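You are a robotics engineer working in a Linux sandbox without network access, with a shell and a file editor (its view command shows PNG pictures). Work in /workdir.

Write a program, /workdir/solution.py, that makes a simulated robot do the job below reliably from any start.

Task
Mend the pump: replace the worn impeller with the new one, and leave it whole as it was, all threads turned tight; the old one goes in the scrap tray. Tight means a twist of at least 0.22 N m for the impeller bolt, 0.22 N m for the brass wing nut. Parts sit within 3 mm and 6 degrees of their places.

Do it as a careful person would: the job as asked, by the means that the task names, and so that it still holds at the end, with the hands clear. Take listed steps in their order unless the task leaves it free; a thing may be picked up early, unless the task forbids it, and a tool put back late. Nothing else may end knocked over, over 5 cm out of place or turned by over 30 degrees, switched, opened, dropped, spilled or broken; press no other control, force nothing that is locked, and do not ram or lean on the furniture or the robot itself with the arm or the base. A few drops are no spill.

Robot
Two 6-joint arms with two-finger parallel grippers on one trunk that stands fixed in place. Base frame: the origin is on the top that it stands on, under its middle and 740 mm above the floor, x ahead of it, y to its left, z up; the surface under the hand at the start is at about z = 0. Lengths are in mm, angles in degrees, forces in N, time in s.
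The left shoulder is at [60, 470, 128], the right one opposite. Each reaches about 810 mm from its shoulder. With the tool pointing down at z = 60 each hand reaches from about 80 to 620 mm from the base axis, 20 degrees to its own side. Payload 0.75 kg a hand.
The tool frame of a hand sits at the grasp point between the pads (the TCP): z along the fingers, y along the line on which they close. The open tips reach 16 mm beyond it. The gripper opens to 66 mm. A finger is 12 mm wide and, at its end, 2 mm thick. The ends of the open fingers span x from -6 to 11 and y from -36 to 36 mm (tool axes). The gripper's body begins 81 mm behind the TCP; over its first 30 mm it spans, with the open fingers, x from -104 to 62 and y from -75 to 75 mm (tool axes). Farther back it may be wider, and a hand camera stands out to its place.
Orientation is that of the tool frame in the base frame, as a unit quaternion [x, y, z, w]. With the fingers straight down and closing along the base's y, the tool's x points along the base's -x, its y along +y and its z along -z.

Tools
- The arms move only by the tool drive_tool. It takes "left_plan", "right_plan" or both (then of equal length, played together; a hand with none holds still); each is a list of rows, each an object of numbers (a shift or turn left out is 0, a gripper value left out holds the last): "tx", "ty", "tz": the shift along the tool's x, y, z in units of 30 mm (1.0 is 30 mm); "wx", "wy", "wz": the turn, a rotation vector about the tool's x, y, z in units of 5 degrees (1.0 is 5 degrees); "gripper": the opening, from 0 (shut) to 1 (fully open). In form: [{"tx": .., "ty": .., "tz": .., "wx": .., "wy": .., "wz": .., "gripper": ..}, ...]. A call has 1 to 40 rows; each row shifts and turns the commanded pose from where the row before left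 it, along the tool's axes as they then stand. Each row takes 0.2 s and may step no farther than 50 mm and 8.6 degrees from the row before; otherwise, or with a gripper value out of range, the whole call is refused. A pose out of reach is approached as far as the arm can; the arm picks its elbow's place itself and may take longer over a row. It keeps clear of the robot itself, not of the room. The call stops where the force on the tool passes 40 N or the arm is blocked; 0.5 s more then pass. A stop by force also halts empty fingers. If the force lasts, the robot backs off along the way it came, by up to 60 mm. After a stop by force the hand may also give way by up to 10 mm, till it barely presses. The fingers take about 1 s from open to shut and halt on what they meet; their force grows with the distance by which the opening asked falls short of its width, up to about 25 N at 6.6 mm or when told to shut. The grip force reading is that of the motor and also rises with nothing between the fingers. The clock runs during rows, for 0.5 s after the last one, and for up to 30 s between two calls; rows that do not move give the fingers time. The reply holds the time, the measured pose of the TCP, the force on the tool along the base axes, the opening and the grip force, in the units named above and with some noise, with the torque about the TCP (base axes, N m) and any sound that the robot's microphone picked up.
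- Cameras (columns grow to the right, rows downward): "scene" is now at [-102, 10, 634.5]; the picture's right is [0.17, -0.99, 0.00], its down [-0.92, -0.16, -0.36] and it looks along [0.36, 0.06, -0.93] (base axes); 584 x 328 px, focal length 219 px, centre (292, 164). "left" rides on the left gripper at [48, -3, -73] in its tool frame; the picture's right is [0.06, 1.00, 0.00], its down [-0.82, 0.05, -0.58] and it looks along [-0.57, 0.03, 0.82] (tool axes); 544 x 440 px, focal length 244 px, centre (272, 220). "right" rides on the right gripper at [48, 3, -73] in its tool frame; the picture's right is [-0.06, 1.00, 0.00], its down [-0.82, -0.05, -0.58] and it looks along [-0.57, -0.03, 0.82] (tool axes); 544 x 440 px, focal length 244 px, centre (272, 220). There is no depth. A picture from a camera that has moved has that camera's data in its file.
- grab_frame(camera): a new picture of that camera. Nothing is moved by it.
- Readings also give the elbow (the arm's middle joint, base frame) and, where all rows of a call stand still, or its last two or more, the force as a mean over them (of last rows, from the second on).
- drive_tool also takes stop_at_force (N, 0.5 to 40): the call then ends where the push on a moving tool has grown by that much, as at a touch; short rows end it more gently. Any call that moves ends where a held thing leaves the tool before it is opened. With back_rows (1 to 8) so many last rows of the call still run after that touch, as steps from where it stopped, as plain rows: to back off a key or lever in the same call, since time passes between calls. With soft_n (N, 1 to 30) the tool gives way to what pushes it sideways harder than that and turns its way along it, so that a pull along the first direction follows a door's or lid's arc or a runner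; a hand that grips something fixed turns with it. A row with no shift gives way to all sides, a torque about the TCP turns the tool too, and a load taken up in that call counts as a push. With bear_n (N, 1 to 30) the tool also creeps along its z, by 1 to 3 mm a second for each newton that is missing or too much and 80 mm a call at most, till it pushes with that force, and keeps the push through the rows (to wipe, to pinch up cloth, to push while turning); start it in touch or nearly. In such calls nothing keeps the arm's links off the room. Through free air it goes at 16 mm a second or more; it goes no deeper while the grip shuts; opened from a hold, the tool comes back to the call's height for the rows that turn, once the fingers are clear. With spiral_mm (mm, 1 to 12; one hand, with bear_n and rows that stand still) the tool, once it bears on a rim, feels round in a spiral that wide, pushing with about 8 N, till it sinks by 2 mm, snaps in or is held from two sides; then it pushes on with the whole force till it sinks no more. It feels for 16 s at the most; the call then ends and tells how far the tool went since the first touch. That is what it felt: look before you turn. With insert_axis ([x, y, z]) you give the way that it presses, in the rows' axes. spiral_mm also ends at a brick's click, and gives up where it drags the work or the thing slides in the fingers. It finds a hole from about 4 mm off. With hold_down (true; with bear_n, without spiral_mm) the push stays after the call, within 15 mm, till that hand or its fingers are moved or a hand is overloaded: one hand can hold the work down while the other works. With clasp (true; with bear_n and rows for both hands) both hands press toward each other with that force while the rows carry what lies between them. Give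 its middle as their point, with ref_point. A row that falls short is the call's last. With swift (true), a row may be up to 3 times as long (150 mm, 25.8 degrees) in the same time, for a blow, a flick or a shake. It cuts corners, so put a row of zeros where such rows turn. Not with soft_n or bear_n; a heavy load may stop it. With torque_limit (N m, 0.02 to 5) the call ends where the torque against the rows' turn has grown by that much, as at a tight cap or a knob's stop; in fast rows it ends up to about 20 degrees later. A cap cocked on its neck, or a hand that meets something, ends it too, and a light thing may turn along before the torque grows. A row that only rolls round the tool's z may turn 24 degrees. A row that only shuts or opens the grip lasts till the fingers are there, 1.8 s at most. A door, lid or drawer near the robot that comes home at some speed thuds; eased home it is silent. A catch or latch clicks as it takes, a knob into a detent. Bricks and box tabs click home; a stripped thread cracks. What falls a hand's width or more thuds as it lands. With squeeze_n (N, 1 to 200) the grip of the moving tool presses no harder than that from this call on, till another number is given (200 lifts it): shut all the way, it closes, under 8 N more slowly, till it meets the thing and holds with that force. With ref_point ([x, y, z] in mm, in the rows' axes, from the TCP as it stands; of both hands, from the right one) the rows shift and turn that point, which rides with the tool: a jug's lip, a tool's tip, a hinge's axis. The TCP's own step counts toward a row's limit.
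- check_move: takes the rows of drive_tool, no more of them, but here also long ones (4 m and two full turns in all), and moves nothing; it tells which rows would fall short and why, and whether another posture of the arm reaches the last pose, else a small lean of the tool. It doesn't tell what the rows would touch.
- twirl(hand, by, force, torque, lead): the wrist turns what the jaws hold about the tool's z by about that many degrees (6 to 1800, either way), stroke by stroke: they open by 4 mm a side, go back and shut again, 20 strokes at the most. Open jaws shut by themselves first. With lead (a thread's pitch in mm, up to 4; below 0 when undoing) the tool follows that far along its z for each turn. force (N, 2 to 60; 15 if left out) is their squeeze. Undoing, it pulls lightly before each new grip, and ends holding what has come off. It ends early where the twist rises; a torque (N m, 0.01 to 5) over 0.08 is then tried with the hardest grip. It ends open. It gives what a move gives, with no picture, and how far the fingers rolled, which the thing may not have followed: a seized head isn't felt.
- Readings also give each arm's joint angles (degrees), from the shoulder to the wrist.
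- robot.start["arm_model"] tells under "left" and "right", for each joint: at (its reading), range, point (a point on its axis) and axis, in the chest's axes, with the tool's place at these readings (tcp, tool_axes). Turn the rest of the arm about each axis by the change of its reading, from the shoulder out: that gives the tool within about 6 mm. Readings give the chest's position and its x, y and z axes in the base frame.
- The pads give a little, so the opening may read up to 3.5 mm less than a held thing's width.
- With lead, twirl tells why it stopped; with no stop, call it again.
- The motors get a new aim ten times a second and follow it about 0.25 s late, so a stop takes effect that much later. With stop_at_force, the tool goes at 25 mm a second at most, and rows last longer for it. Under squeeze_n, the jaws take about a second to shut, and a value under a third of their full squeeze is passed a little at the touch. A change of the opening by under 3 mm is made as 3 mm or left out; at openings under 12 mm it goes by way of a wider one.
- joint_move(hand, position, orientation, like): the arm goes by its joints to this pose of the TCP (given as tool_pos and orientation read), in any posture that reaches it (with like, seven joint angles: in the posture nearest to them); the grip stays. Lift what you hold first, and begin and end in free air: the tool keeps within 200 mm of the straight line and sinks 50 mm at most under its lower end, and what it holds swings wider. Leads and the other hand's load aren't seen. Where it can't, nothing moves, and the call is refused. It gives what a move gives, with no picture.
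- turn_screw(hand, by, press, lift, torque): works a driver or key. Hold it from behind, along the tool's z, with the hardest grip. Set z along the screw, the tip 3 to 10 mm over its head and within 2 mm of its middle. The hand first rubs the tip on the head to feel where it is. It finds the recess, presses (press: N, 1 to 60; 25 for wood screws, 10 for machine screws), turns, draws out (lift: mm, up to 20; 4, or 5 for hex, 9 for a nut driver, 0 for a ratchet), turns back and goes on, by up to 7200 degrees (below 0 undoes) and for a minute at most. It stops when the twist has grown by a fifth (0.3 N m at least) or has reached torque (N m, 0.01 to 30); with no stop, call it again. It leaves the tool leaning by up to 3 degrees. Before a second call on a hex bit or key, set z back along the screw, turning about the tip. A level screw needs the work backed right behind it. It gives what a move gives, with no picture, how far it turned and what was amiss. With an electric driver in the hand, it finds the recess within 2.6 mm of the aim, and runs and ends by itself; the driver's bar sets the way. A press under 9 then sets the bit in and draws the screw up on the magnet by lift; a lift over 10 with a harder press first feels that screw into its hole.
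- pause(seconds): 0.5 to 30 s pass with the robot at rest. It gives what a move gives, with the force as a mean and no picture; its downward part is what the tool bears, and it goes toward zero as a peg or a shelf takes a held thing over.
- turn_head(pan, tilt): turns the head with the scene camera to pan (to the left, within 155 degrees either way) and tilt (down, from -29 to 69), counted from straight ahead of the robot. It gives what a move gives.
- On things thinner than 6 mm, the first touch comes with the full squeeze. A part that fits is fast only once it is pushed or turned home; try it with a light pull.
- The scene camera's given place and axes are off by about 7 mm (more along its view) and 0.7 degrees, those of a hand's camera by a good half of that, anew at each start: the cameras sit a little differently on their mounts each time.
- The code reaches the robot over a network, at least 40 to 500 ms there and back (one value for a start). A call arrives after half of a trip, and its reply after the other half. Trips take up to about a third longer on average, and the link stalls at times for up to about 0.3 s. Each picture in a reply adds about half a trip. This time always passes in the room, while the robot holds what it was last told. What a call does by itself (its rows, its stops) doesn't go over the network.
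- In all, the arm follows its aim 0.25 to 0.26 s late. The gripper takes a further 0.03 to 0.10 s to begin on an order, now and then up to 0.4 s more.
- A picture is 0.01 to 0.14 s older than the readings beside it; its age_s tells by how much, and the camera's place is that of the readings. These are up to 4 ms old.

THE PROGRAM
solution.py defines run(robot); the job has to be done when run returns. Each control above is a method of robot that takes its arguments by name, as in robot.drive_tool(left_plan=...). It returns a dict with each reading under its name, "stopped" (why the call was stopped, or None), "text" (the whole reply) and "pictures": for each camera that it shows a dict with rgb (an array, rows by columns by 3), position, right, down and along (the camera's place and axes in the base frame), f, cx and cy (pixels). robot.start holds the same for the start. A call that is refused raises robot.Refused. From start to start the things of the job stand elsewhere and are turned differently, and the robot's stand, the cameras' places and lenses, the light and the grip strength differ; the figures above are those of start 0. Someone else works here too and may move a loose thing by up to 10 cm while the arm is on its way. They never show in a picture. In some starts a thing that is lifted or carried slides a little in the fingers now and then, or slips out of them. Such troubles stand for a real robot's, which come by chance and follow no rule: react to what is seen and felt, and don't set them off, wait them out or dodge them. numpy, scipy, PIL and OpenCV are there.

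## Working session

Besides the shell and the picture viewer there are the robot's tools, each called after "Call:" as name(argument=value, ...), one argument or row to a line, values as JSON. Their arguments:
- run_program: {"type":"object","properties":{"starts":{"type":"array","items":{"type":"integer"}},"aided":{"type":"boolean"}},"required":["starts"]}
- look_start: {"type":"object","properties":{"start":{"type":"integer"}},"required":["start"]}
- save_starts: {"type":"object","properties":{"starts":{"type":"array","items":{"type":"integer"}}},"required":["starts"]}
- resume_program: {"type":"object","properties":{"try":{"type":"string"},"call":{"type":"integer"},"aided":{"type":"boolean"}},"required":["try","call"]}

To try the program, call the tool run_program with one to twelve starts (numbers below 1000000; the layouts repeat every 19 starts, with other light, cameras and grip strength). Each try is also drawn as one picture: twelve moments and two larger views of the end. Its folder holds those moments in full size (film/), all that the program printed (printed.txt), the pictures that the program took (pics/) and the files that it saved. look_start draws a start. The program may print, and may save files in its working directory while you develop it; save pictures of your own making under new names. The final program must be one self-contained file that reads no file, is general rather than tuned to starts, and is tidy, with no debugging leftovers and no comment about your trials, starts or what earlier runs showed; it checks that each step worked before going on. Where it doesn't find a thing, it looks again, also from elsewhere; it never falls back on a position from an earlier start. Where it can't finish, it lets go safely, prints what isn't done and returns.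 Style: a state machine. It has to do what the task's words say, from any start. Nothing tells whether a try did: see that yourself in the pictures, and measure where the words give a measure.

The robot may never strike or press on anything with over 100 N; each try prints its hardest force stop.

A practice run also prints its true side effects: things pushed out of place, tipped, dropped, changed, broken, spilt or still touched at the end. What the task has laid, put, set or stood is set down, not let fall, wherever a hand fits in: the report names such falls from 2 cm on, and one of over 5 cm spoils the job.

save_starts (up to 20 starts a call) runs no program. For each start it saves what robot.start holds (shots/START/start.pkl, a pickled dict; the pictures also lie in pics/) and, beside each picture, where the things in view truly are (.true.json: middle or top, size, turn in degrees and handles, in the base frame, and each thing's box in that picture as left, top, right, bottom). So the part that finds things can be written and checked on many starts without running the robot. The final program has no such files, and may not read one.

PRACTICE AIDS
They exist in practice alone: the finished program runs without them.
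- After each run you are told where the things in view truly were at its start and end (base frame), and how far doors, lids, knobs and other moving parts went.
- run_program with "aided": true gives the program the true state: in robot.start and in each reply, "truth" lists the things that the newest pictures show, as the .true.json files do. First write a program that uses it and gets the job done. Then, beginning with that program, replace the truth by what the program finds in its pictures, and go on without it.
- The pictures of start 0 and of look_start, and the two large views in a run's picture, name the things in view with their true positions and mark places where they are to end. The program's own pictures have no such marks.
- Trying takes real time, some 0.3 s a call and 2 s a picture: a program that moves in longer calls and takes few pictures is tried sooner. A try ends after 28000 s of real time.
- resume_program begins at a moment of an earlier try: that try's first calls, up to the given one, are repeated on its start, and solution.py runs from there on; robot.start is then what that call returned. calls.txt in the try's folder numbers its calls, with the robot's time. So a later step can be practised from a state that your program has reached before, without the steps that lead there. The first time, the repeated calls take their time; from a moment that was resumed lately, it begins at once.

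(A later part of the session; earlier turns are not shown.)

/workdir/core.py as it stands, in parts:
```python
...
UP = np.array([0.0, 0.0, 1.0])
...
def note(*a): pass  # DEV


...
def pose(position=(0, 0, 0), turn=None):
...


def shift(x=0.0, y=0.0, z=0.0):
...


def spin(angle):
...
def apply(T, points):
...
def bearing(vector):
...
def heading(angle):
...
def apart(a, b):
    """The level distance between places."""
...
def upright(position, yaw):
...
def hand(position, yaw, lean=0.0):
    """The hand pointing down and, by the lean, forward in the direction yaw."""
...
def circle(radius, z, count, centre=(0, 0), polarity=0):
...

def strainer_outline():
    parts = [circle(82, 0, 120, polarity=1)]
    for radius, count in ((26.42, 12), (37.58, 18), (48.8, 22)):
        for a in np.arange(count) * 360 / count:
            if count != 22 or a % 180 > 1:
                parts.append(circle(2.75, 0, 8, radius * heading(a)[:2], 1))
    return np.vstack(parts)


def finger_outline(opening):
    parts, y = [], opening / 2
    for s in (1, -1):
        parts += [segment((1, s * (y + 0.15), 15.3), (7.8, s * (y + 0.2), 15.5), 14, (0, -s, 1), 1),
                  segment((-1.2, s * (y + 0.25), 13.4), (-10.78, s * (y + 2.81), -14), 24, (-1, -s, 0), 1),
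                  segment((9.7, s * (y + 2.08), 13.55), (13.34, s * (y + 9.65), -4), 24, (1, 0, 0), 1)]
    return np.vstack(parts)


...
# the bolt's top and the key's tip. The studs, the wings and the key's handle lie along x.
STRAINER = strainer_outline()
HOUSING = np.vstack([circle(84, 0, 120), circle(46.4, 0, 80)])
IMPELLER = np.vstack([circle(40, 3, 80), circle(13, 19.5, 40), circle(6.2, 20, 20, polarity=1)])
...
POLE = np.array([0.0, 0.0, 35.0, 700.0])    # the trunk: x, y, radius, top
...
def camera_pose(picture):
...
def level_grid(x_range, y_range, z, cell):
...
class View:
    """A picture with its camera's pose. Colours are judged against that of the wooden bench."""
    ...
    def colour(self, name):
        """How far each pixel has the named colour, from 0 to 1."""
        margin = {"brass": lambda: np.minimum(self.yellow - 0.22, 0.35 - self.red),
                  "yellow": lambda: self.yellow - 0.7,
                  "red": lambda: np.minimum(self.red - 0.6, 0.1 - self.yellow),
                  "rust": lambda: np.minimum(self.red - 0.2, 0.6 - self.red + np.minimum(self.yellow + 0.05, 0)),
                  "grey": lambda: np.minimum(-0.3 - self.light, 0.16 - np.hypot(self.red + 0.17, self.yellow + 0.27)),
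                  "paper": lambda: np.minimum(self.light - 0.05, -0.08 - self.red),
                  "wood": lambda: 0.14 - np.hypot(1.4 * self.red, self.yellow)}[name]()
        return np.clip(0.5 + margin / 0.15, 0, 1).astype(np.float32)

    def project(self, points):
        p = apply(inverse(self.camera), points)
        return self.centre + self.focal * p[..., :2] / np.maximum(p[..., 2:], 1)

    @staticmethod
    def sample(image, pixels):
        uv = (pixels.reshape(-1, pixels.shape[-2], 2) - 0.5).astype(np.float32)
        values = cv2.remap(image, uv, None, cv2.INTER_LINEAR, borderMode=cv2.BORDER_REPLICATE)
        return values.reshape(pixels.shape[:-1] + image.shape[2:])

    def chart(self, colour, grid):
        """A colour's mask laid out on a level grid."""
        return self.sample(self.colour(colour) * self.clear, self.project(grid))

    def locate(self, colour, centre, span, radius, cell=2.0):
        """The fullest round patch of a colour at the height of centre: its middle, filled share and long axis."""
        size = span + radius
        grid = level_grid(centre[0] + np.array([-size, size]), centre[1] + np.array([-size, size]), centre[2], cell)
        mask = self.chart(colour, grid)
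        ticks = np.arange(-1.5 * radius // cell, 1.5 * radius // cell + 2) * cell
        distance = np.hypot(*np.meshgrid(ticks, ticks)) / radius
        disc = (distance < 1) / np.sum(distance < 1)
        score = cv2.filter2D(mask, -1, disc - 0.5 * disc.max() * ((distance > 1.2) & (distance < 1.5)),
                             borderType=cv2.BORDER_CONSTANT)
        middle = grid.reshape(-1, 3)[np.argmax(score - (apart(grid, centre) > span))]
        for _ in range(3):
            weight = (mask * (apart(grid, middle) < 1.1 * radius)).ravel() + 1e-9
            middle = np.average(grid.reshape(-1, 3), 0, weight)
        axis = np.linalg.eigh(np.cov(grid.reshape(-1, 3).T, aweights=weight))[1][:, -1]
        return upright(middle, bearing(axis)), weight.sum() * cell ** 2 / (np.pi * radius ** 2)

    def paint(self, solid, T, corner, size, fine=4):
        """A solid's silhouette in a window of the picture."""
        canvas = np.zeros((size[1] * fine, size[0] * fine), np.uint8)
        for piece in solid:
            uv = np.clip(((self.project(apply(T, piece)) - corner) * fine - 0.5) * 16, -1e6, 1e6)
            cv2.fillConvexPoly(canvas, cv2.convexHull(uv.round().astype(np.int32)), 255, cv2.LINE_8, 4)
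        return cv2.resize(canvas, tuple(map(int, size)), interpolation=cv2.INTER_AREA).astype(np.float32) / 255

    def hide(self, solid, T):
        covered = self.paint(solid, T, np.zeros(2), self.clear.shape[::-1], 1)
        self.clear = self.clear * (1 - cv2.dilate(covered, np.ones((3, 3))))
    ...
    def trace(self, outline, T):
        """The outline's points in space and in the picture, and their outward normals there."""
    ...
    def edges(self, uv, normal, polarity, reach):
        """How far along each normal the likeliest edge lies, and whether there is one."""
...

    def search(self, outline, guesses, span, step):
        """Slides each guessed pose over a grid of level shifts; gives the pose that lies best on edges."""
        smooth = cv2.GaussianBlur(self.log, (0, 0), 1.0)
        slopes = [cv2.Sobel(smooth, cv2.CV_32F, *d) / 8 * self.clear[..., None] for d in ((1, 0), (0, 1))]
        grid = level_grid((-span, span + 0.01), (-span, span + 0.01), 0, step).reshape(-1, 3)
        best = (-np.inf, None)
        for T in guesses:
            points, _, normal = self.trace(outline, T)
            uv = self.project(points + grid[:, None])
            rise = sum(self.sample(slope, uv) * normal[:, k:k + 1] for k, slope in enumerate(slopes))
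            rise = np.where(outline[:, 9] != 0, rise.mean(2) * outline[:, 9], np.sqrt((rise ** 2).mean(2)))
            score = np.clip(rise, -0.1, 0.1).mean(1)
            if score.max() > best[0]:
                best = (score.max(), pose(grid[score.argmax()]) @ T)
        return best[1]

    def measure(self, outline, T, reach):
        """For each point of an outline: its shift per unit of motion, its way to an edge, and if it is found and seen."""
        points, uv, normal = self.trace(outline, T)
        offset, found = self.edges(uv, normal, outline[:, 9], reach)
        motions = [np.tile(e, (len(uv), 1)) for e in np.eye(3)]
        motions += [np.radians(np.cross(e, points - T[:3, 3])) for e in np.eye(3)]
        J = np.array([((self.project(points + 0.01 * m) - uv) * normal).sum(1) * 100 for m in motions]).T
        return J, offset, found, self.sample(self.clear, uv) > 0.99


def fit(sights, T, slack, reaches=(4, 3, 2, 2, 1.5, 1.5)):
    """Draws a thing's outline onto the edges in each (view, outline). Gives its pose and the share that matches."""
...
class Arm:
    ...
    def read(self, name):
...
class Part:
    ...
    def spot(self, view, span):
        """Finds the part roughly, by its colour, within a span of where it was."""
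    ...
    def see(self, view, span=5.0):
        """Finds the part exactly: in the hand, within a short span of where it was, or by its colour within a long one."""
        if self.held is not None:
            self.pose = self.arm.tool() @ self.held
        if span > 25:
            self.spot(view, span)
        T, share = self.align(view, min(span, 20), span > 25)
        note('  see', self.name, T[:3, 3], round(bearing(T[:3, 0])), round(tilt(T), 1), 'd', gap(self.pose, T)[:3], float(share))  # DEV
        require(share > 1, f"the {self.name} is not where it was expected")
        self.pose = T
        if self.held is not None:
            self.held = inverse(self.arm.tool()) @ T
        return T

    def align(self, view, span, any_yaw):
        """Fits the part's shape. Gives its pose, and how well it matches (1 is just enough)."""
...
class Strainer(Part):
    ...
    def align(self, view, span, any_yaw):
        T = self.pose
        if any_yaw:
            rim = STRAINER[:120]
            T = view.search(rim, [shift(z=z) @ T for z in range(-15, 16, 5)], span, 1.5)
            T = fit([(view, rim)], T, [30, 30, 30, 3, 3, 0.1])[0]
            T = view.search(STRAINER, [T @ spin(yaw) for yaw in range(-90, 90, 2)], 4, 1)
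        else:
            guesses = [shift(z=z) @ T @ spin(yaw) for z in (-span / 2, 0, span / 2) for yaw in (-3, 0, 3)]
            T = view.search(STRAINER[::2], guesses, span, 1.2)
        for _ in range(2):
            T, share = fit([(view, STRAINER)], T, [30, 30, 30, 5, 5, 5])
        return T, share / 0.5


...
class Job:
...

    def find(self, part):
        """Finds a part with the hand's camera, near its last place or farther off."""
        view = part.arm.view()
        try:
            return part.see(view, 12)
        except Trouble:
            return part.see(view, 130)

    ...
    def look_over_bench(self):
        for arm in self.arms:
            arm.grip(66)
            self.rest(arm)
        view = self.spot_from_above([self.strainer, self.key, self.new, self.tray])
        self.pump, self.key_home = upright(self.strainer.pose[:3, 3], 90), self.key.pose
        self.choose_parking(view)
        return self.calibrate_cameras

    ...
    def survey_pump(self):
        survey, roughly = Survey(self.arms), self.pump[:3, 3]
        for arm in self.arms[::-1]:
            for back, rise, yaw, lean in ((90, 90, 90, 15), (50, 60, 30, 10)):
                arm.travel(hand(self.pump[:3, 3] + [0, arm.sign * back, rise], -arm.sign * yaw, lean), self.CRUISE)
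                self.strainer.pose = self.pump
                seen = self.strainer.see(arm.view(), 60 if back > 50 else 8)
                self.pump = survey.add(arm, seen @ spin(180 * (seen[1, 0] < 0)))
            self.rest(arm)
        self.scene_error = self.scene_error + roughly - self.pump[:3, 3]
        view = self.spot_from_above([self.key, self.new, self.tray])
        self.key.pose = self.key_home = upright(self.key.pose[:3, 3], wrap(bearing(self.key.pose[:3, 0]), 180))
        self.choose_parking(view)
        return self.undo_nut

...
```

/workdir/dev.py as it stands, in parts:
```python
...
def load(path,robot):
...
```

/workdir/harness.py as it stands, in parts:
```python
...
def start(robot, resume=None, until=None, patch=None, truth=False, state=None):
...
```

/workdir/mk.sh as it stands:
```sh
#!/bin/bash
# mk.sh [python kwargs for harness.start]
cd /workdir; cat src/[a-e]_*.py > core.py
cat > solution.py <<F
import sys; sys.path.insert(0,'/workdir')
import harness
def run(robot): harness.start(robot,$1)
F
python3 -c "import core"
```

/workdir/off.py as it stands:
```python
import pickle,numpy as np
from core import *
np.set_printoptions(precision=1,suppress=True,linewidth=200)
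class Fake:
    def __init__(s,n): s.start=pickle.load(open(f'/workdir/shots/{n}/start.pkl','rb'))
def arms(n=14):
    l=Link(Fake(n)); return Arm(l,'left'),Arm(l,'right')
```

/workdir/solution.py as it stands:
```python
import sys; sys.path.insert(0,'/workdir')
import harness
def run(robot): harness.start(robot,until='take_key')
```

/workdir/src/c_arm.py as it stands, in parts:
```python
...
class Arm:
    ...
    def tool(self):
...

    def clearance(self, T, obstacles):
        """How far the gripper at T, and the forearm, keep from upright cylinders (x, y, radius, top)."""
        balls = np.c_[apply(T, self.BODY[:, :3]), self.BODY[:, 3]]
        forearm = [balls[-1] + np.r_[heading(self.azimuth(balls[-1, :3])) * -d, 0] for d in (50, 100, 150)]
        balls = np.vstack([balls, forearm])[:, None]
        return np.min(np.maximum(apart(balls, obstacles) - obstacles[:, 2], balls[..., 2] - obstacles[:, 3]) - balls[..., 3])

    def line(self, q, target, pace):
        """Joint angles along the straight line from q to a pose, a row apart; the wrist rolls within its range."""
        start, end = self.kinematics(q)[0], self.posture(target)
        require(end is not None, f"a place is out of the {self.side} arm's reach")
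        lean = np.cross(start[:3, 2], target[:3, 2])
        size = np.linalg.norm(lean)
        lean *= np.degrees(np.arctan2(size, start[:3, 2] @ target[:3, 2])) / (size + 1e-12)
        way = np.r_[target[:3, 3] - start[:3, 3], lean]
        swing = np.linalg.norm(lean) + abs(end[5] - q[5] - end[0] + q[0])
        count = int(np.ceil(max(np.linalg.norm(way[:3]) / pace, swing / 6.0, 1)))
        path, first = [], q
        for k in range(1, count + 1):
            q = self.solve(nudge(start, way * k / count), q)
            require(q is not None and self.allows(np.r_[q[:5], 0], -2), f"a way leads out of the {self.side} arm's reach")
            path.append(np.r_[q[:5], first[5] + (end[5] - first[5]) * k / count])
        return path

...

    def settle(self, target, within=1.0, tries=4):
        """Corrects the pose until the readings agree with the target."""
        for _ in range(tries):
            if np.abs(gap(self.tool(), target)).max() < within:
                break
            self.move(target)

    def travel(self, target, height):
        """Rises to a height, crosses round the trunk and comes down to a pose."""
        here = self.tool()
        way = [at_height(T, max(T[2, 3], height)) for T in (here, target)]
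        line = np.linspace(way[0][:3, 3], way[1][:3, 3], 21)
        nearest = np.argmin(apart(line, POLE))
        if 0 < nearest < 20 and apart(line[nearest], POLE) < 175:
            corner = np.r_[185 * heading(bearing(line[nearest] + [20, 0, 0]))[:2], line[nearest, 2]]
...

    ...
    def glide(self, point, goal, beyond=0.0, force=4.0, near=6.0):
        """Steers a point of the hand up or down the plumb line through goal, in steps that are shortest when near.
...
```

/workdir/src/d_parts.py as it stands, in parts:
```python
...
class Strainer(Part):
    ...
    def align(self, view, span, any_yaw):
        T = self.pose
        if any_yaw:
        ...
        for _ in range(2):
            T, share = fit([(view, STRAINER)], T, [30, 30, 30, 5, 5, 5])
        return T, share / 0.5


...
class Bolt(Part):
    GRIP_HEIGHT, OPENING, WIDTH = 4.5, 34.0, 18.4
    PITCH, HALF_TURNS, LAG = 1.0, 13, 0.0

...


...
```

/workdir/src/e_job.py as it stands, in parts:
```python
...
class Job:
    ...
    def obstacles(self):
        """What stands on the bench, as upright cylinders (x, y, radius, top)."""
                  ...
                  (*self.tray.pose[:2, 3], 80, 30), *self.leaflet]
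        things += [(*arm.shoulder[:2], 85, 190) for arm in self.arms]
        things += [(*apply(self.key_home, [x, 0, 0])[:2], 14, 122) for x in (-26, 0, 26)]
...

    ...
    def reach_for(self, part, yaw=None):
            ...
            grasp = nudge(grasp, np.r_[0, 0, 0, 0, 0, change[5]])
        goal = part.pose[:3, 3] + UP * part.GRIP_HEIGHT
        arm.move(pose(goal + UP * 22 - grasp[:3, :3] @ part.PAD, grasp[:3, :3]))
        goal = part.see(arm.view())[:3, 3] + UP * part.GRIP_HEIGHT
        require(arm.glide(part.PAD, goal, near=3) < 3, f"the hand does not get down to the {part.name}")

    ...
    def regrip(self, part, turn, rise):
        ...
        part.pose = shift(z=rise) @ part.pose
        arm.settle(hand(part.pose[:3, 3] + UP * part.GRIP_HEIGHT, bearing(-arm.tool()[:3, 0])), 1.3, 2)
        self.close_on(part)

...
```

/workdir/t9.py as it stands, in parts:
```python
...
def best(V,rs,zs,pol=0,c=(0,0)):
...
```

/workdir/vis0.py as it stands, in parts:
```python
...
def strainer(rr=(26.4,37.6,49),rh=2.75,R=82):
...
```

```bash
cd /workdir; python3 mont.py runs/042_start14/v/0013.jpg -s 0.7
```

```text
(no output)
```

View /workdir/v/a.png

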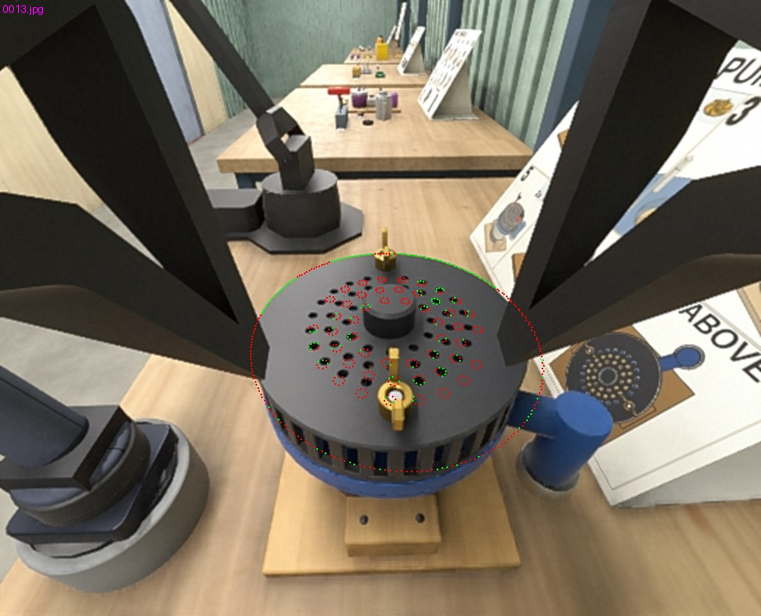

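```bash
cd /workdir; export OMP_NUM_THREADS=1; python3 - <<'E'
s=open('src/b_view.py').read()
a=s.index("    def search(self"); b=s.index("    def measure(self")
s=s[:a]+'''    @staticmethod
    def slide(rate, guesses, span, step):
        """Slides each guessed pose over a grid of level shifts; gives the one that is rated best."""
        grid = level_grid((-span, span + 0.01), (-span, span + 0.01), 0, step).reshape(-1, 1, 3)
        scores = np.array([rate(T, grid) for T in guesses])
        guess, cell = np.unravel_index(scores.argmax(), scores.shape)
        return pose(grid[cell, 0]) @ guesses[guess]

    def search(self, outline, guesses, span, step):
        """The pose near the guesses at which an outline lies best on edges."""
        smooth = cv2.GaussianBlur(self.log, (0, 0), 1.0)
        slopes = [cv2.Sobel(smooth, cv2.CV_32F, *d) / 8 * self.clear[..., None] for d in ((1, 0), (0, 1))]

        def rate(T, shifts):
            points, _, normal = self.trace(outline, T)
            uv = self.project(points + shifts)
            rise = sum(self.sample(slope, uv) * normal[:, k:k + 1] for k, slope in enumerate(slopes))
            rise = np.where(outline[:, 9] != 0, rise.mean(2) * outline[:, 9], np.sqrt((rise ** 2).mean(2)))
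            return np.clip(rise, -0.1, 0.1).mean(1)

        return self.slide(rate, guesses, span, step)

    def search_holes(self, holes, guesses, span, step):
        """The pose near the guesses at which a pattern of holes lies best on small dark spots."""
        dark = cv2.morphologyEx(self.light, cv2.MORPH_BLACKHAT, np.ones((15, 15)))
        dark = cv2.GaussianBlur(np.minimum(dark, 0.6) * self.clear * self.colour("grey"), (0, 0), 1.5)
        return self.slide(lambda T, shifts: self.sample(dark, self.project(apply(T, holes) + shifts)).mean(1),
                          guesses, span, step)

'''+s[b:]
s=s.replace("np.minimum(-0.3 - self.light, 0.16","np.minimum(-0.12 - self.light, 0.18")
s=s.replace(''' * self.clear * self.colour("grey"), (0''',''' * self.clear, (0''')
open('src/b_view.py','w').write(s)
s=open('src/a_geometry.py').read()
a=s.index("def strainer_outline"); b=s.index("def finger_outline")
s=s[:a]+s[b:]
s=s.replace("STRAINER = strainer_outline()\n",'''HOLES = np.array([radius * heading(360 * k / count) for radius, count in ((26.42, 12), (37.58, 18), (48.8, 22))
                  for k in range(count) if count != 22 or k % 11])
STRAINER = np.vstack([circle(82, 0, 120, polarity=1)] + [circle(2.75, 0, 8, hole[:2], 1) for hole in HOLES])
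''')
open('src/a_geometry.py','w').write(s)
s=open('src/d_parts.py').read()
a=s.index("        T = self.pose\n        if any_yaw"); b=s.index("        for _ in range(2):\n            T, share = fit([(view, STRAINER)]")
s=s[:a]+'''        heights, yaws = np.linspace(-span / 2, span / 2, 5), range(-90, 90, 3) if any_yaw else range(-6, 7, 2)
        T = view.search_holes(HOLES, [shift(z=z) @ self.pose @ spin(yaw) for z in heights for yaw in yaws], span, 1.5)
'''+s[b:]
s=s.replace("if span > 25:\n            self.spot(view, span)\n        T, share = self.align(view, min(span, 20), span > 25)","if span > 30:\n            self.spot(view, span)\n        T, share = self.align(view, span if span <= 30 else 18, span > 30)")
open('src/d_parts.py','w').write(s)
s=open('src/e_job.py').read()
s=s.replace('''        self.pump, self.key_home = upright(self.strainer.pose[:3, 3], 90), self.key.pose
''','''        studs = view.locate("brass", self.strainer.pose[:3, 3] + UP * 14, 2, 72)[0]
        self.pump, self.key_home = upright(self.strainer.pose[:3, 3], bearing(studs[:3, 0]) % 180), self.key.pose
        note('pump yaw', bearing(self.pump[:3, 0]))  # DEV
''')
s=s.replace("self.strainer.see(arm.view(), 60 if back > 50 else 8)","self.find(self.strainer, 30 if back > 50 else 10, arm)")
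s=s.replace('''    def find(self, part):
        """Finds a part with the hand's camera, near its last place or farther off."""
        view = part.arm.view()
        try:
            return part.see(view, 12)''','''    def find(self, part, span=12, arm=None):
        """Finds a part with a hand's camera, near its last place or else farther off."""
        view = (arm or part.arm).view()
        try:
            return part.see(view, span)''')
open('src/e_job.py','w').write(s)
E
./mk.sh "until='take_key'"
cat >> off.py <<'E'
import glob,cv2
def raw(run):
    out={}
    for f in sorted(glob.glob(f'/workdir/runs/{run}*/v/raw*.pkl')): out.update(pickle.load(open(f,'rb')))
    return out
def mkview(r):
    rgb=cv2.imdecode(r[0],1); v=View(dict(rgb=rgb,f=r[2],cx=r[3][0],cy=r[3][1]),r[1],r[4]); v.clear=np.unpackbits(r[5])[:v.clear.size].reshape(v.clear.shape).astype(np.float32); v.truth=r[6]; return v
E
python3 - <<'E'
from off import *
import core,time; core.note=print
v=mkview(raw('042')[13])
for span,yaw in ((30,88),(130,10)):
    t=time.time(); Strainer('s',None,upright([188,44,142],yaw)).see(v,span); print(time.time()-t)
import json
for s in range(19):
    pic=Fake(s).start['pictures']['scene']; v=View(pic,camera_pose(pic)); core.note=lambda *a:0
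    S=Strainer('s',None,shift(150,0,142)); S.spot(v,360); print(S.pose[:2,3],round(bearing(v.locate("brass", S.pose[:3, 3] + UP * 14, 2, 72)[0][:3,0])%180),end=' | ')
E
```

```text
  see s [196.   45.3 138.1] 88 1.6 d [ 8.   1.3 -3.9] 1.1521298174442192
0.28406357765197754
  spot s [210.4  36.3 136. ] 0.7366178
  see s [196.   45.2 138.2] -92 1.7 d [-14.4   8.8  -3.8] 1.1602434077079107
0.7512741088867188
[136.7 108.4] 90 | [122.   93.6] 91 | [185.4  44.9] 91 | [172.9  52.3] 90 | [186.2  42.2] 91 | [187.7  35. ] 91 | [187.3  56.2] 90 | [188.3  48.7] 89 | [141.9 104.9] 91 | [189.1  52.7] 91 | [173.7  42.1] 90 | [188.3  48.9] 90 | [193.2  57.6] 89 | [185.1 104.9] 90 | [188.   44.6] 90 | [188.6   2. ] 91 | [180.2  -0.9] 90 | [186.2  47.5] 91 | [188.4  62.4] 89 | 
```

```bash
cd /workdir; sed -i 's/span if span <= 30 else 18, span > 30/min(span, 24), span > 30/; s|return T, share / 0.5\n\n\nclass Nut||' src/d_parts.py; python3 - <<'E'
s=open('src/d_parts.py').read()
s=s.replace("[30, 30, 30, 5, 5, 5])\n        return T, share / 0.5","[30, 30, 30, 5, 5, 5])\n        return T, share / 0.42")
open('src/d_parts.py','w').write(s)
E
./mk.sh "until='take_key'"; cat > lg.sh <<'E'
#!/bin/bash
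# lg.sh [run prefix] [tail n]
d=$(ls -d /workdir/runs/${1}* | tail -1); echo $d; tail -${2:-200} $d/log.txt | sed 's/  */ /g' | cut -c1-${3:-170}
E
chmod +x lg.sh
```

```text
(no output)
```

Call:
run_program(
  starts=[14],
  aided=true,
)

```text
start 14: the program ran to its end; ended at 480 s after 302 calls; force stops 0; side effects: none; picture: runs/043_start14/film.png
truly, at the start (base frame, mm): new impeller middle [122.0, -127.0, 10.0], turned -100.0 degrees; pump strainer middle [190.0, 50.0, 134.0], turned -90.0 degrees; brass wing nut middle [190.0, 112.0, 154.0], turned -90.0 degrees; brass wing nut middle [190.0, -12.0, 154.0], turned -90.0 degrees; worn impeller middle [190.0, 50.0, 108.0], turned -90.0 degrees; scrap tray top [63.0, -282.0, 4.0], turned 75.0 degrees; yellow hex key middle [259.0, -186.0, 62.0], turned 0.0 degrees; leaflet middle [446.0, 203.0, 133.0], turned -88.0 degrees; scrap tray middle [63.0, -282.0, 15.0], turned -105.0 degrees
truly, at the end (base frame, mm): new impeller middle [122.0, -127.0, 10.0], turned -100.0 degrees; pump strainer middle [219.0, 270.0, 26.0], turned -90.0 degrees; impeller bolt middle [190.0, 50.0, 120.0], turned -90.0 degrees; brass wing nut middle [58.0, 234.0, 12.0], turned 62.0 degrees; brass wing nut middle [250.0, -342.0, 12.0], turned 15.0 degrees; worn impeller middle [190.0, 50.0, 108.0], turned -90.0 degrees; scrap tray top [63.0, -282.0, 4.0], turned 75.0 degrees; yellow hex key middle [259.0, -186.0, 62.0], turned 0.0 degrees; scrap tray middle [63.0, -282.0, 15.0], turned -105.0 degrees; leaflet middle [446.0, 203.0, 133.0], turned -88.0 degrees
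```

```bash
cd /workdir; ./lg.sh "" | tail -n +10
```

```text
mount left [-1.15 2.21 0.91 -0.08 0.15 0.43] 1.0 [5.04 0.19 0.33]
mount right [-1.1 -0.96 -3.2 -0.06 -0.04 -0.06] 1.0 [5.06 0.15 0.28]
== survey_pump call 11 t 24.3
 see strainer [195.99 45.48 138.2 ] 88 1.6 d [ 8.01 0.8 -3.8 ] 1.37
survey [-0. -0. 0. -0. -0. 0. 0. 0.01 -0.02 -0.02 -1.57 -0.14] [198.7 52.79 142.02] res 0.09
 see strainer [197.38 52.3 142.08] 88 0.7 d [-1.32 -0.49 0.06] 1.97
survey [ 0. 0. 0. 0. 0. 0. -0.01 -0.16 0.15 0.5 -1.33 -1.65] [193.8 51.3 142.04] res 0.77
 see strainer [188.81 47.53 139.53] 88 1.1 d [-4.98 -3.78 -2.51] 1.73
survey [-0.69 -0.47 0.07 0.63 0.59 1.49 0.18 -0.34 0.38 0.54 -1.34 -1.85] [191.35 50.76 142.08] res 0.85
 see strainer [191.23 51.03 143.52] 90 0.4 d [-0.13 0.26 1.44] 2.0
survey [-0.89 -0.17 -0.17 0.6 0.62 0.95 0.07 -0.35 0.39 0.51 -1.34 -1.64] [192.7 50.41 142.06] res 0.86
 spot hex key [ 264.68 -180.83 112. ] 0.17
 spot new impeller [ 129.84 -123.37 6. ] 0.97
 spot scrap tray [ 74.47 -278.43 22. ] 1.04
parking [220. 272. 0.] [ 60. 232. 0.] [ 252. -340. 0.]
== undo_nut call 22 t 52.2
 see left wing nut [194.09 113.14 138.71] 90 0.4 d [ 1.32 0.74 -3.29] 1.28
 best 11.19 -90
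 see left wing nut [193.65 112.28 139.47] 89 0.4 d [-0.44 -0.86 0.76] 1.32
 see left wing nut [193.65 111.67 140.29] 89 0.3 d [ 0. -0.61 0.82] 1.3
 glide 14 5.7 15.7 [[0.7, 0.1, -0.0, -0.1, -0.1], [0.2, 0.4, 0.5, 0.5, 0.5], [4.2, 2.4, 1.3, 1.0, 0.9]]
 undo 1 0.12 14.6 [-0.9 0.37 19.56]
 undo 2 0.08 14.6 [-0.23 1.26 18.94]
 undo 3 0.11 14.8 [ 0.57 2.16 19.66]
 undo 4 0.05 14.6 [-0.81 0.75 17.79]
 undo 5 0.09 14.6 [ 0.08 2.06 18.47]
 undo 6 0.1 14.6 [ 0.36 2.2 18.17]
 undo 7 0.1 14.6 [ 0.48 2.27 18.22]
 undo 8 0.03 14.5 [-0.35 1.08 17.77]
 undo 9 0.04 14.5 [ 0.06 1.7 18.05]
 undo 10 0.04 14.6 [-0.65 0.81 18.73]
 undo 11 0.1 14.6 [-0.04 2.03 18.78]
 undo 12 0.03 14.5 [-0.23 1.11 18.56]
 undo 13 0.01 14.6 [-0.13 1.29 17.85]
 glide 8 7.25 6.8 [[-0.6, 0.1, -0.1, -0.2, 0.5], [-0.1, -0.3, -0.3, -0.4, -0.2], [-10.7, -7.2, -5.3, -2.9, 0.7]]
== park_nut call 113 t 204.6
 best -22.39 -94
 see left wing nut [ 61.11 230.64 25.18] -118 1.2 d [ 0.77 -0.38 1.7 ] 1.38
 glide 17 6.5 21.2 [[0.6, 0.2, -0.0, -0.1, -0.1], [-0.2, -0.1, -0.1, -0.1, -0.1], [3.4, 2.2, 1.6, 1.3, 1.3]]
 see left wing nut [ 60.13 232.3 -0.31] -118 0.2 d [ 0.19 0.17 -1.62] 1.32
== undo_nut call 135 t 236.3
 see right wing nut [194.13 -11.55 137.46] 90 0.3 d [ 1.49 0.04 -4.54] 1.3
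 best 10.15 90
 see right wing nut [192.77 -11.1 138.28] 91 0.3 d [-1.36 0.45 0.82] 1.32
 see right wing nut [192.78 -11.19 141.92] 91 0.4 d [ 0.01 -0.09 3.64] 1.32
 glide 12 4.6 4.2 [[-0.4, 0.2, -0.1, -0.3, -0.4], [0.2, 0.3, 0.3, 0.4, 0.2], [3.5, 3.2, 2.5, 1.4, 0.3]]
 undo 1 0.12 14.6 [-0.73 -0.95 18.9 ]
 undo 2 0.05 14.6 [ 0.08 -1.66 19.45]
 undo 3 0.06 14.6 [-0.3 -1.64 18.56]
 undo 4 0.04 14.6 [-1.01 -0.6 18.84]
 undo 5 0.05 14.6 [ 0.39 -1.94 18.4 ]
 undo 6 0.01 14.6 [-0.01 -1.54 16.89]
 undo 7 0.08 14.6 [ 0.19 -1.9 18.25]
 undo 8 0.03 14.6 [ 0.59 -2.41 18.9 ]
 undo 9 0.06 14.8 [ 0.8 -2.34 18.89]
 undo 10 0.07 14.6 [ 0.68 -2.43 18.98]
 undo 11 0.06 14.6 [ 1.5 -3.04 18.74]
 undo 12 0.05 14.6 [ 0.5 -1.71 18.47]
 undo 13 -0.0 14.8 [ 0.78 -1.77 18.12]
 glide 9 7.6 7.9 [[0.8, 1.2, 0.4, 0.2, 0.4], [1.1, 0.9, 0.9, 0.8, 1.0], [-8.2, -5.0, -3.0, -1.1, 2.7]]
== park_nut call 225 t 389.4
 best -22.23 41
 see right wing nut [ 252.48 -338.12 26.33] 17 3.5 d [-0.83 0.84 -0.09] 1.35
 glide 20 6.75 17.3 [[0.2, 0.1, -0.3, -0.3, -0.1], [-0.5, -0.7, -0.3, -0.3, -0.2], [0.3, -0.7, -1.3, -1.3, -1.5]]
 see right wing nut [ 252.46 -340.67 -2.3 ] 15 0.1 d [ 0.43 -0.41 -0.84] 1.35
== lift_strainer call 250 t 420.7
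 best 15.18 -90
 see strainer [193.84 51.66 142.68] 90 0.2 d [1.13 1.26 0.62] 2.07
 see strainer [194.1 51.38 144.28] 90 0.3 d [ 0.27 -0.28 1.6 ] 2.05
 glide 14 4.4 5.3 [[-0.1, -0.3, 0.1, -0.0, 0.0], [0.4, 0.5, 0.5, 0.4, 0.3], [3.0, 1.7, 1.5, 1.4, 0.1]]
 see strainer [194.26 51.53 143.52] 90 0.2 d [ 0.16 0.15 -0.76] 1.74
 glide 11 8.8 9.4 [[-0.5, -0.3, -0.2, 0.1, 0.3], [-0.5, -0.4, -0.4, -0.7, 0.0], [-10.7, -7.9, -5.2, -1.8, 0.8]]
== park_strainer call 280 t 451.2
 best 10.79 -90
 see strainer [219.12 272.37 56.98] 90 0.6 d [0.11 0.3 0.24] 1.26
 glide 17 5.2 20.1 [[0.2, 0.1, 0.3, 0.5, 0.5], [-0.2, -0.2, 0.1, 0.2, 0.2], [2.7, 2.2, 1.4, 1.1, 1.0]]
 see strainer [220.37 271.63 33.88] 90 0.3 d [-0.08 -0.07 -1.16] 2.04
== take_key call 302 t 479.9
end call 302 t 479.9
```

```bash
cd /workdir; ./mk.sh "resume='043_start14/cp0302_take_key.pkl',truth=True"; tail -2 runs/043_start14/calls.txt
```

```text
301 474.4 s grab_frame
302 479.9 s drive_tool
```

Call:
resume_program(
  try="043_start14",
  call=302,
  aided=true,
)

```text
start 14: the program ran to its end; ended at 833 s after 292 calls; force stops 0; side effects: pump worn is still touched; pump bolt is still touched; picture: runs/044_start14/film.png
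truly, at the start (base frame, mm): new impeller middle [122.0, -127.0, 10.0], turned -100.0 degrees; pump strainer middle [190.0, 50.0, 134.0], turned -90.0 degrees; brass wing nut middle [190.0, 112.0, 154.0], turned -90.0 degrees; brass wing nut middle [190.0, -12.0, 154.0], turned -90.0 degrees; worn impeller middle [190.0, 50.0, 108.0], turned -90.0 degrees; scrap tray top [63.0, -282.0, 4.0], turned 75.0 degrees; yellow hex key middle [259.0, -186.0, 62.0], turned 0.0 degrees; leaflet middle [446.0, 203.0, 133.0], turned -88.0 degrees; scrap tray middle [63.0, -282.0, 15.0], turned -105.0 degrees
truly, at the end (base frame, mm): new impeller middle [122.0, -127.0, 10.0], turned -100.0 degrees; pump strainer middle [219.0, 270.0, 26.0], turned -90.0 degrees; impeller bolt middle [229.0, 452.0, 305.0], turned -99.0 degrees; brass wing nut middle [58.0, 234.0, 12.0], turned 62.0 degrees; brass wing nut middle [250.0, -342.0, 12.0], turned 15.0 degrees; worn impeller middle [190.0, 51.0, 138.0], turned -94.0 degrees; scrap tray top [63.0, -282.0, 4.0], turned 75.0 degrees; yellow hex key middle [262.0, -186.0, 62.0], turned -1.0 degrees; leaflet middle [446.0, 203.0, 133.0], turned -88.0 degrees; scrap tray middle [63.0, -282.0, 15.0], turned -105.0 degrees
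Traceback (most recent call last):
  File "/workdir/core.py", line 1284, in run
    state = state()
  File "/workdir/core.py", line 1206, in scrap_worn_impeller
    self.carry(worn, self.any_way_round(self.tray.pose[:3, 3]), 45)
    ~~~~~~~~~~^^^^^^^^^^^^^^^^^^^^^^^^^^^^^^^^^^^^^^^^^^^^^^^^^^^^^
  File "/workdir/core.py", line 942, in carry
    arm.travel(shift(z=hover) @ target, 0 if nearby else self.OVER_STUDS + foot + (target[2, 3] - goals[0][2, 3]))
    ~~~~~~~~~~^^^^^^^^^^^^^^^^^^^^^^^^^^^^^^^^^^^^^^^^^^^^^^^^^^^^^^^^^^^^^^^^^^^^^^^^^^^^^^^^^^^^^^^^^^^^^^^^^^^^
  File "/workdir/core.py", line 599, in travel
    way.insert(1, pose(corner, way[nearest > 10][:3, :3]))
                               ~~~^^^^^^^^^^^^^^
TypeError: list indices must be integers or slices, not numpy.bool
```

```bash
cd /workdir; ./lg.sh ""
```

```text
/workdir/runs/044_start14
== take_key call 302 t 479.9
 best 2.49 -2
 see hex key [ 261.77 -183.79 4.43] -1 1.5 d [-2.92 -2.96 0.43] 1.31
 see hex key [ 259.76 -183.26 6.07] -1 1.4 d [-2.01 0.52 1.64] 1.3
 glide 12 6.0 5.0 [[0.3, 0.5, -0.8, -0.9, -0.7], [-0.1, 0.3, -0.3, -0.4, 0.0], [3.5, 2.8, 1.2, 0.8, -0.6]]
 glide 21 8.6 8.9 [[1.4, 1.0, 0.1, -0.4, -0.3], [-0.4, -0.5, -0.4, -0.4, -0.2], [-11.3, -8.6, -5.8, -1.7, 0.9]]
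 see hex key [ 260.51 -184.35 97.27] 0 2.5 d [ 2.68 -1.2 0.08] 2.22
== loosen_bolt call 341 t 516.6
 glide 6 6.7 6.4 [[0.1, 0.2, 0.4, 0.2, -0.3], [-1.2, -0.5, -0.4, 0.6, 0.4], [14.5, 11.7, 9.4, 5.1, 0.6]]
 see impeller bolt [193.84 49.57 131.02] 90 0.0 d [ 1.13 -0.83 0.02] 1.27
 see impeller bolt [192.19 48.83 131.02] 90 0.0 d [-0.52 -1.57 0.02] 1.27
 sight [1. 2.04 7.66] d [ 0.98 0.63 -1.96 0.22 -0.99 0. ] 1.36
 glide 14 6.6 10.9 [[0.3, 0.2, 0.1, 0.2, 0.1], [-0.8, -1.0, -0.9, -0.9, -0.8], [-0.3, -0.4, -0.4, -0.4, -0.4]]
 swing 60 [ 0.13 2.24 -0.52] 0.06 [([190.0, 50.0, 120.0], -90.0, 0)]
 swing 64 [-0.07 2.27 -0.49] 0.05 [([190.0, 50.0, 120.0], -90.0, 0)]
 swing 68 [-0.32 1.16 -0.52] -0.0 [([190.0, 50.0, 120.0], -90.0, 0)]
 swing 72 [-0.42 1.59 -0.61] 0.06 [([190.0, 50.0, 120.0], -90.0, 0)]
 swing 76 [-0.47 1.4 -0.69] 0.01 [([190.0, 50.0, 120.0], -90.0, 0)]
 swing 80 [ 0.54 3.65 -1.03] 0.02 [([190.0, 50.0, 120.0], -90.0, 0)]
 swing 84 [ 0.32 2.96 -1.26] -0.01 [([190.0, 50.0, 120.0], -90.0, 0)]
 swing 88 [-0.24 1.75 -3.36] 0.07 [([190.0, 50.0, 120.0], -90.0, 0)]
 swing 92 [-0.36 1.73 -3.34] 0.07 [([190.0, 50.0, 120.0], -90.0, 0)]
 swing 96 [ 0.54 3.07 -3.73] 0.12 [([190.0, 50.0, 120.0], -90.0, 0)]
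 swing 100 [ 0.69 3.22 -3.8 ] 0.19 [([190.0, 50.0, 120.0], -88.0, 0)]
 swing 104 [ 0.56 0.84 -3.69] 0.31 [([190.0, 50.0, 120.0], -85.0, 0)]
 swing 108 [ 0.48 0.78 -3.62] 0.24 [([190.0, 50.0, 120.0], -81.0, 0)]
 swing 112 [ 0.43 0.75 -3.67] 0.23 [([190.0, 50.0, 120.0], -77.0, 0)]
 swing 116 [ 0.16 1.21 -3.57] 0.19 [([190.0, 50.0, 120.0], -72.0, 0)]
 swing 120 [-0.65 2.81 -3.83] 0.13 [([190.0, 50.0, 120.0], -66.0, 0)]
 swing 124 [ 0.1 1.05 -4.77] 0.2 [([190.0, 50.0, 120.0], -63.0, 0)]
 swing 128 [ 0.24 0.6 -4.75] 0.21 [([190.0, 50.0, 120.0], -59.0, 0)]
 swing 132 [ 0.23 0.49 -4.78] 0.2 [([190.0, 50.0, 120.0], -55.0, 0)]
 glide 5 9.65 9.3 [[0.0, -1.6, -1.0, -0.4, 0.4], [0.0, -0.9, -1.1, -1.1, -0.8], [-16.0, -15.4, -8.9, -2.3, 3.8]]
== return_key call 408 t 585.5
 best 20.17 -2
 see hex key [ 262.55 -182.2 77.93] -1 2.7 d [ 4.41 -0.57 0.12] 2.22
 hole [ 1.16 -2.09 33.92 -0. 0. 0. ] 0.67
 glide 29 5.9 7.8 [[0.2, -0.1, -0.0, -0.3, -0.2], [0.0, -0.0, -0.2, -0.1, -0.5], [-4.5, -5.2, -6.5, -7.2, -7.8]]
 glide 15 7.25 13.6 [[1.1, 1.6, 2.0, 2.2, 2.6], [-0.6, -0.9, -1.1, -0.9, -1.2], [3.8, 3.2, 2.7, 2.4, 2.3]]
 see hex key [ 267.86 -184.73 3.33] -1 1.6 d [ 8.1 -1.46 -2.74] 1.28
== undo_bolt call 457 t 638.9
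 best -12.5 -132
 see impeller bolt [193.81 51.7 131.02] 90 0.0 d [1.1 1.29 0.02] 1.17
 see impeller bolt [194.15 51.26 131.06] 90 0.0 d [ 0.34 -0.44 0.04] 1.07
 glide 19 4.4 4.7 [[-0.6, -0.4, 0.1, 0.5, 1.1], [0.2, 0.1, 0.1, 0.1, -0.0], [1.4, 1.2, 1.0, 0.8, 0.6]]
 undo 1 0.1 18.4 [0.11 0.02 4.84]
 undo 2 0.04 18.4 [-0.27 -0.27 4.43]
 undo 3 -0.0 18.4 [-0.6 -0.98 4.39]
 undo 4 0.04 18.4 [ 0.39 -0.24 4. ]
 undo 5 -0.0 18.4 [-0.01 -0.26 3.7 ]
 undo 6 0.05 18.4 [-0.09 -0.39 2.69]
 undo 7 0.09 18.5 [ 0.56 -0.11 8.08]
 undo 8 0.04 18.4 [-0.7 -0.96 3.79]
 undo 9 0.05 18.4 [-0.38 -0.74 5.48]
 undo 10 0.04 18.5 [-0.19 -0.44 6.11]
 undo 11 0.01 18.5 [-0.72 -0.23 4.95]
 undo 12 -0.0 18.5 [-0.23 -0.91 6.74]
 undo 13 0.07 18.5 [-0.6 -0.28 4.08]
 glide 8 5.65 5.1 [[-3.5, -2.6, -1.2, -0.4, -0.7], [-0.2, -0.0, -0.1, -0.0, 0.2], [-14.1, -9.1, -4.8, -1.2, 1.1]]
== scrap_worn_impeller call 552 t 792.6
 spot scrap tray [ 74.52 -278.39 22. ] 1.04
 best -20.78 76
 see worn impeller [191.97 49.08 99.74] 90 0.5 d [-0.73 -1.33 1.74] 2.0
 see worn impeller [191.96 49.23 100.19] 90 0.6 d [-0.01 0.15 0.45] 1.94
 glide 20 3.9 4.5 [[-0.3, -0.1, -0.2, 0.3, -0.2], [0.3, 0.3, 0.3, 0.2, 0.2], [1.5, 1.1, 1.0, 0.8, -0.9]]
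 see worn impeller [191.89 49.34 99.62] 90 0.7 d [-0.06 0.12 -0.58] 1.96
 glide 16 7.5 8.1 [[0.1, 0.6, -0.1, 0.2, -0.2], [-0.3, -0.1, -0.1, -0.1, 0.0], [-8.1, -5.6, -4.5, -2.0, 0.0]]
 best -22.82 -104
end call 594 t 833.0
```

```bash
cd /workdir; python3 - <<'E'
s=open('src/c_arm.py').read()
s=s.replace("way[nearest > 10][:3, :3]","way[int(nearest > 10)][:3, :3]")
a=s.index("    def clearance("); b=s.index("    def line(")
s=s[:a]+'''    def clearance(self, T, obstacles):
        """How far the gripper at T keeps from upright cylinders (x, y, radius, top), and the forearm from the trunk."""
        balls = np.c_[apply(T, self.BODY[:, :3]), self.BODY[:, 3]][:, None]
        gaps = np.maximum(apart(balls, obstacles) - obstacles[:, 2], balls[..., 2] - obstacles[:, 3]) - balls[..., 3]
        forearm = np.linspace(balls[-1, 0, :3], self.shoulder, 20)
        return min(gaps.min(), apart(forearm, POLE).min() - POLE[2] - 35)

'''+s[b:]
open('src/c_arm.py','w').write(s)
s=open('src/e_job.py').read()
s=s.replace("things += [(*arm.shoulder[:2], 85, 190) for arm in self.arms]","things += [(*arm.shoulder[:2], *size) for arm in self.arms for size in ((110, 20), (65, 180))]")
open('src/e_job.py','w').write(s)
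E
./mk.sh "resume='044_start14/cp0552_scrap_worn_impeller.pkl',truth=True"
```

```text
(no output)
```

Call:
resume_program(
  try="044_start14",
  call=552,
  aided=true,
)

```text
start 14: the program ran to its end; ended at 1063 s after 225 calls; force stops 0; side effects: pump bolt is still touched; picture: runs/045_start14/film.png
truly, at the start (base frame, mm): new impeller middle [122.0, -127.0, 10.0], turned -100.0 degrees; pump strainer middle [190.0, 50.0, 134.0], turned -90.0 degrees; brass wing nut middle [190.0, 112.0, 154.0], turned -90.0 degrees; brass wing nut middle [190.0, -12.0, 154.0], turned -90.0 degrees; worn impeller middle [190.0, 50.0, 108.0], turned -90.0 degrees; scrap tray top [63.0, -282.0, 4.0], turned 75.0 degrees; yellow hex key middle [259.0, -186.0, 62.0], turned 0.0 degrees; leaflet middle [446.0, 203.0, 133.0], turned -88.0 degrees; scrap tray middle [63.0, -282.0, 15.0], turned -105.0 degrees
truly, at the end (base frame, mm): new impeller middle [190.0, 50.0, 108.0], turned -83.0 degrees; pump strainer middle [219.0, 270.0, 26.0], turned -90.0 degrees; impeller bolt middle [190.0, 50.0, 121.0], turned -44.0 degrees; brass wing nut middle [58.0, 234.0, 12.0], turned 62.0 degrees; brass wing nut middle [250.0, -342.0, 12.0], turned 15.0 degrees; worn impeller middle [72.0, -277.0, 14.0], turned -64.0 degrees; scrap tray top [63.0, -281.0, 4.0], turned 75.0 degrees; yellow hex key middle [262.0, -186.0, 62.0], turned -1.0 degrees; leaflet middle [446.0, 203.0, 133.0], turned -88.0 degrees; scrap tray middle [63.0, -281.0, 15.0], turned -105.0 degrees
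start_bolt: the fingers have missed the impeller bolt
```

```bash
cd /workdir; ./lg.sh ""
```

```text
/workdir/runs/045_start14
== scrap_worn_impeller call 552 t 792.6
 spot scrap tray [ 74.49 -278.35 22. ] 1.04
 best -20.78 76
 see worn impeller [192.04 49.17 99.86] 90 0.7 d [-0.67 -1.23 1.86] 2.16
 see worn impeller [192.1 49.27 99.89] 90 0.6 d [0.06 0.09 0.03] 1.91
 glide 22 3.65 4.3 [[-0.2, -0.1, 0.2, 0.5, -0.1], [0.2, 0.3, 0.3, 0.4, 0.4], [2.0, 1.7, 1.6, 1.3, -0.3]]
 see worn impeller [191.95 49.09 99.75] 90 0.7 d [-0.15 -0.18 -0.14] 1.96
 glide 17 8.7 8.7 [[1.2, -0.3, -0.2, -0.5, 0.4], [0.3, 0.0, 0.0, -0.0, 0.1], [-5.3, -5.3, -3.9, -1.9, 2.5]]
 best 1.93 106
 see worn impeller [ 73.59 -278.07 48.45] 120 1.3 d [-0.11 0.15 -0.05] 2.03
 glide 22 6.9 17.6 [[0.0, 0.1, 0.6, 1.2, 1.4], [0.1, 0.2, 0.1, -0.0, -0.1], [1.5, 0.5, 0.2, -0.3, -0.3]]
 see worn impeller [ 74.76 -277.22 3.27] 120 0.5 d [ 0.1 -0.24 -0.47] 1.79
== seat_new_impeller call 624 t 870.6
 spot new impeller [ 129.88 -123.47 6. ] 0.97
 best 23.0 60
 see new impeller [ 125.24 -127.01 0.01] 150 0.4 d [-4.64 -3.55 0.01] 1.97
 see new impeller [ 125.05 -127.49 1.45] 150 0.4 d [-0.18 -0.48 1.45] 1.91
 glide 11 6.15 5.3 [[-0.5, -0.2, -0.1, -0.1, -0.2], [0.0, -0.2, 0.0, 0.1, -0.1], [5.4, 4.4, 3.1, 2.2, 0.1]]
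 see new impeller [ 125.27 -127.29 0.67] 150 0.5 d [ 0.22 0.2 -0.78] 1.81
 glide 12 12.0 12.0 [[-2.2, -0.7, 0.2, 0.1, -0.2], [-0.3, 0.2, 0.3, 0.2, 0.2], [-9.1, -6.9, -4.1, -1.4, 1.2]]
 best -18.9 75
 see new impeller [192.39 48.61 140.93] 165 1.2 d [0.01 0.22 0.43] 1.82
 glide 33 3.7 13.2 [[0.1, -0.0, 0.1, 0.1, 0.5], [-0.0, 0.1, 0.1, 0.1, 0.1], [1.6, 0.6, 0.3, 0.3, 0.1]]
 see new impeller [191.84 49.14 99.56] 165 0.8 d [-0.19 -0.49 -0.34] 1.91
== start_bolt call 691 t 940.8
 see impeller bolt [192.53 49.33 163.46] 47 0.5 d [ 0.41 1.53 -0.06] 1.24
 glide 20 5.15 13.9 [[0.2, 0.1, 0.5, 0.5, 0.6], [-0.5, -0.5, -0.4, -0.4, -0.4], [3.4, 3.1, 2.2, 1.8, 1.8]]
 screw 0 -0.05 18.4 [0.58 0.34 3.5 ] [-0.6 5.9 3.1] [([190.0, 50.0, 126.0], 132.0, 0)]
 screw 1 -0.04 18.5 [-1.08 -1.08 4.67] [ 3.9 -18.2 0.3] [([190.0, 50.0, 125.0], -50.0, 0)]
 screw 2 -0.04 18.5 [-0.98 -1.38 2.8 ] [-1.6 5. -0.3] [([190.0, 50.0, 125.0], 130.0, 0)]
 screw 3 -0.06 18.5 [-0.9 -1.42 4.88] [ 1.3 -8.5 -2.4] [([190.0, 50.0, 124.0], -51.0, 0)]
 screw 4 -0.06 18.4 [ 0.19 -0.16 5.98] [-2.4 5.7 0.3] [([190.0, 50.0, 124.0], 132.0, 0)]
 screw 5 -0.04 18.4 [-0.29 -0.48 5.09] [-2.4 2.8 0.7] [([190.0, 50.0, 123.0], -48.0, 0)]
 screw 6 -0.07 18.5 [-0.58 -0.51 3.28] [ 2. -10.8 -0.1] [([190.0, 50.0, 123.0], 132.0, 0)]
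 screw 7 -0.02 18.5 [-1.28 -1.4 3.98] [-0.1 -5. -3.9] [([190.0, 50.0, 122.0], -45.0, 0)]
 screw 8 -0.07 18.5 [-0.88 -1.18 2.49] [-3.4 8.8 -0.8] [([190.0, 50.0, 122.0], 135.0, 0)]
 screw 9 -0.02 18.4 [-0.68 -0.95 5.38] [-0.7 2. -5.3] [([190.0, 50.0, 121.0], -44.0, 0)]
end call 777 t 1062.6
```

```bash
cd /workdir; python3 - <<'E'
s=open('src/e_job.py').read()
s=s.replace('''        arm.settle(hand(part.pose[:3, 3] + UP * part.GRIP_HEIGHT, bearing(-arm.tool()[:3, 0])), 1.3, 2)
''','''        goal = part.pose[:3, 3] + UP * part.GRIP_HEIGHT
        if not -1.8 < arm.tool()[2, 3] - goal[2] < 1.0:
            arm.glide(part.PAD, goal)
''')
open('src/e_job.py','w').write(s)
s=open('src/c_arm.py').read()
a=s.index("    def settle("); b=s.index("    def travel(")
s=s[:a]+s[b:]
open('src/c_arm.py','w').write(s)
E
sed -i 's/GRIP_HEIGHT, OPENING, WIDTH = 4.5, 34.0, 18.4/GRIP_HEIGHT, OPENING, WIDTH = 4.0, 34.0, 18.4/' src/d_parts.py
./mk.sh "resume='045_start14/cp0691_start_bolt.pkl',truth=True"
```

```text
(no output)
```

Call:
resume_program(
  try="045_start14",
  call=691,
  aided=true,
)

```text
start 14: the program ran to its end; ended at 1137 s after 146 calls; force stops 0; side effects: pump key is still touched; picture: runs/046_start14/film.png
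truly, at the start (base frame, mm): new impeller middle [122.0, -127.0, 10.0], turned -100.0 degrees; pump strainer middle [190.0, 50.0, 134.0], turned -90.0 degrees; brass wing nut middle [190.0, 112.0, 154.0], turned -90.0 degrees; brass wing nut middle [190.0, -12.0, 154.0], turned -90.0 degrees; worn impeller middle [190.0, 50.0, 108.0], turned -90.0 degrees; scrap tray top [63.0, -282.0, 4.0], turned 75.0 degrees; yellow hex key middle [259.0, -186.0, 62.0], turned 0.0 degrees; leaflet middle [446.0, 203.0, 133.0], turned -88.0 degrees; scrap tray middle [63.0, -282.0, 15.0], turned -105.0 degrees
truly, at the end (base frame, mm): new impeller middle [190.0, 50.0, 108.0], turned -84.0 degrees; pump strainer middle [219.0, 270.0, 26.0], turned -90.0 degrees; impeller bolt middle [190.0, 50.0, 121.0], turned 118.0 degrees; brass wing nut middle [58.0, 234.0, 12.0], turned 62.0 degrees; brass wing nut middle [250.0, -342.0, 12.0], turned 15.0 degrees; worn impeller middle [72.0, -277.0, 14.0], turned -64.0 degrees; scrap tray top [63.0, -281.0, 4.0], turned 75.0 degrees; yellow hex key middle [190.0, 52.0, 194.0], turned 130.0 degrees; leaflet middle [446.0, 203.0, 133.0], turned -88.0 degrees; scrap tray middle [63.0, -281.0, 15.0], turned -105.0 degrees
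tighten_bolt: the impeller bolt is not where it was expected
```

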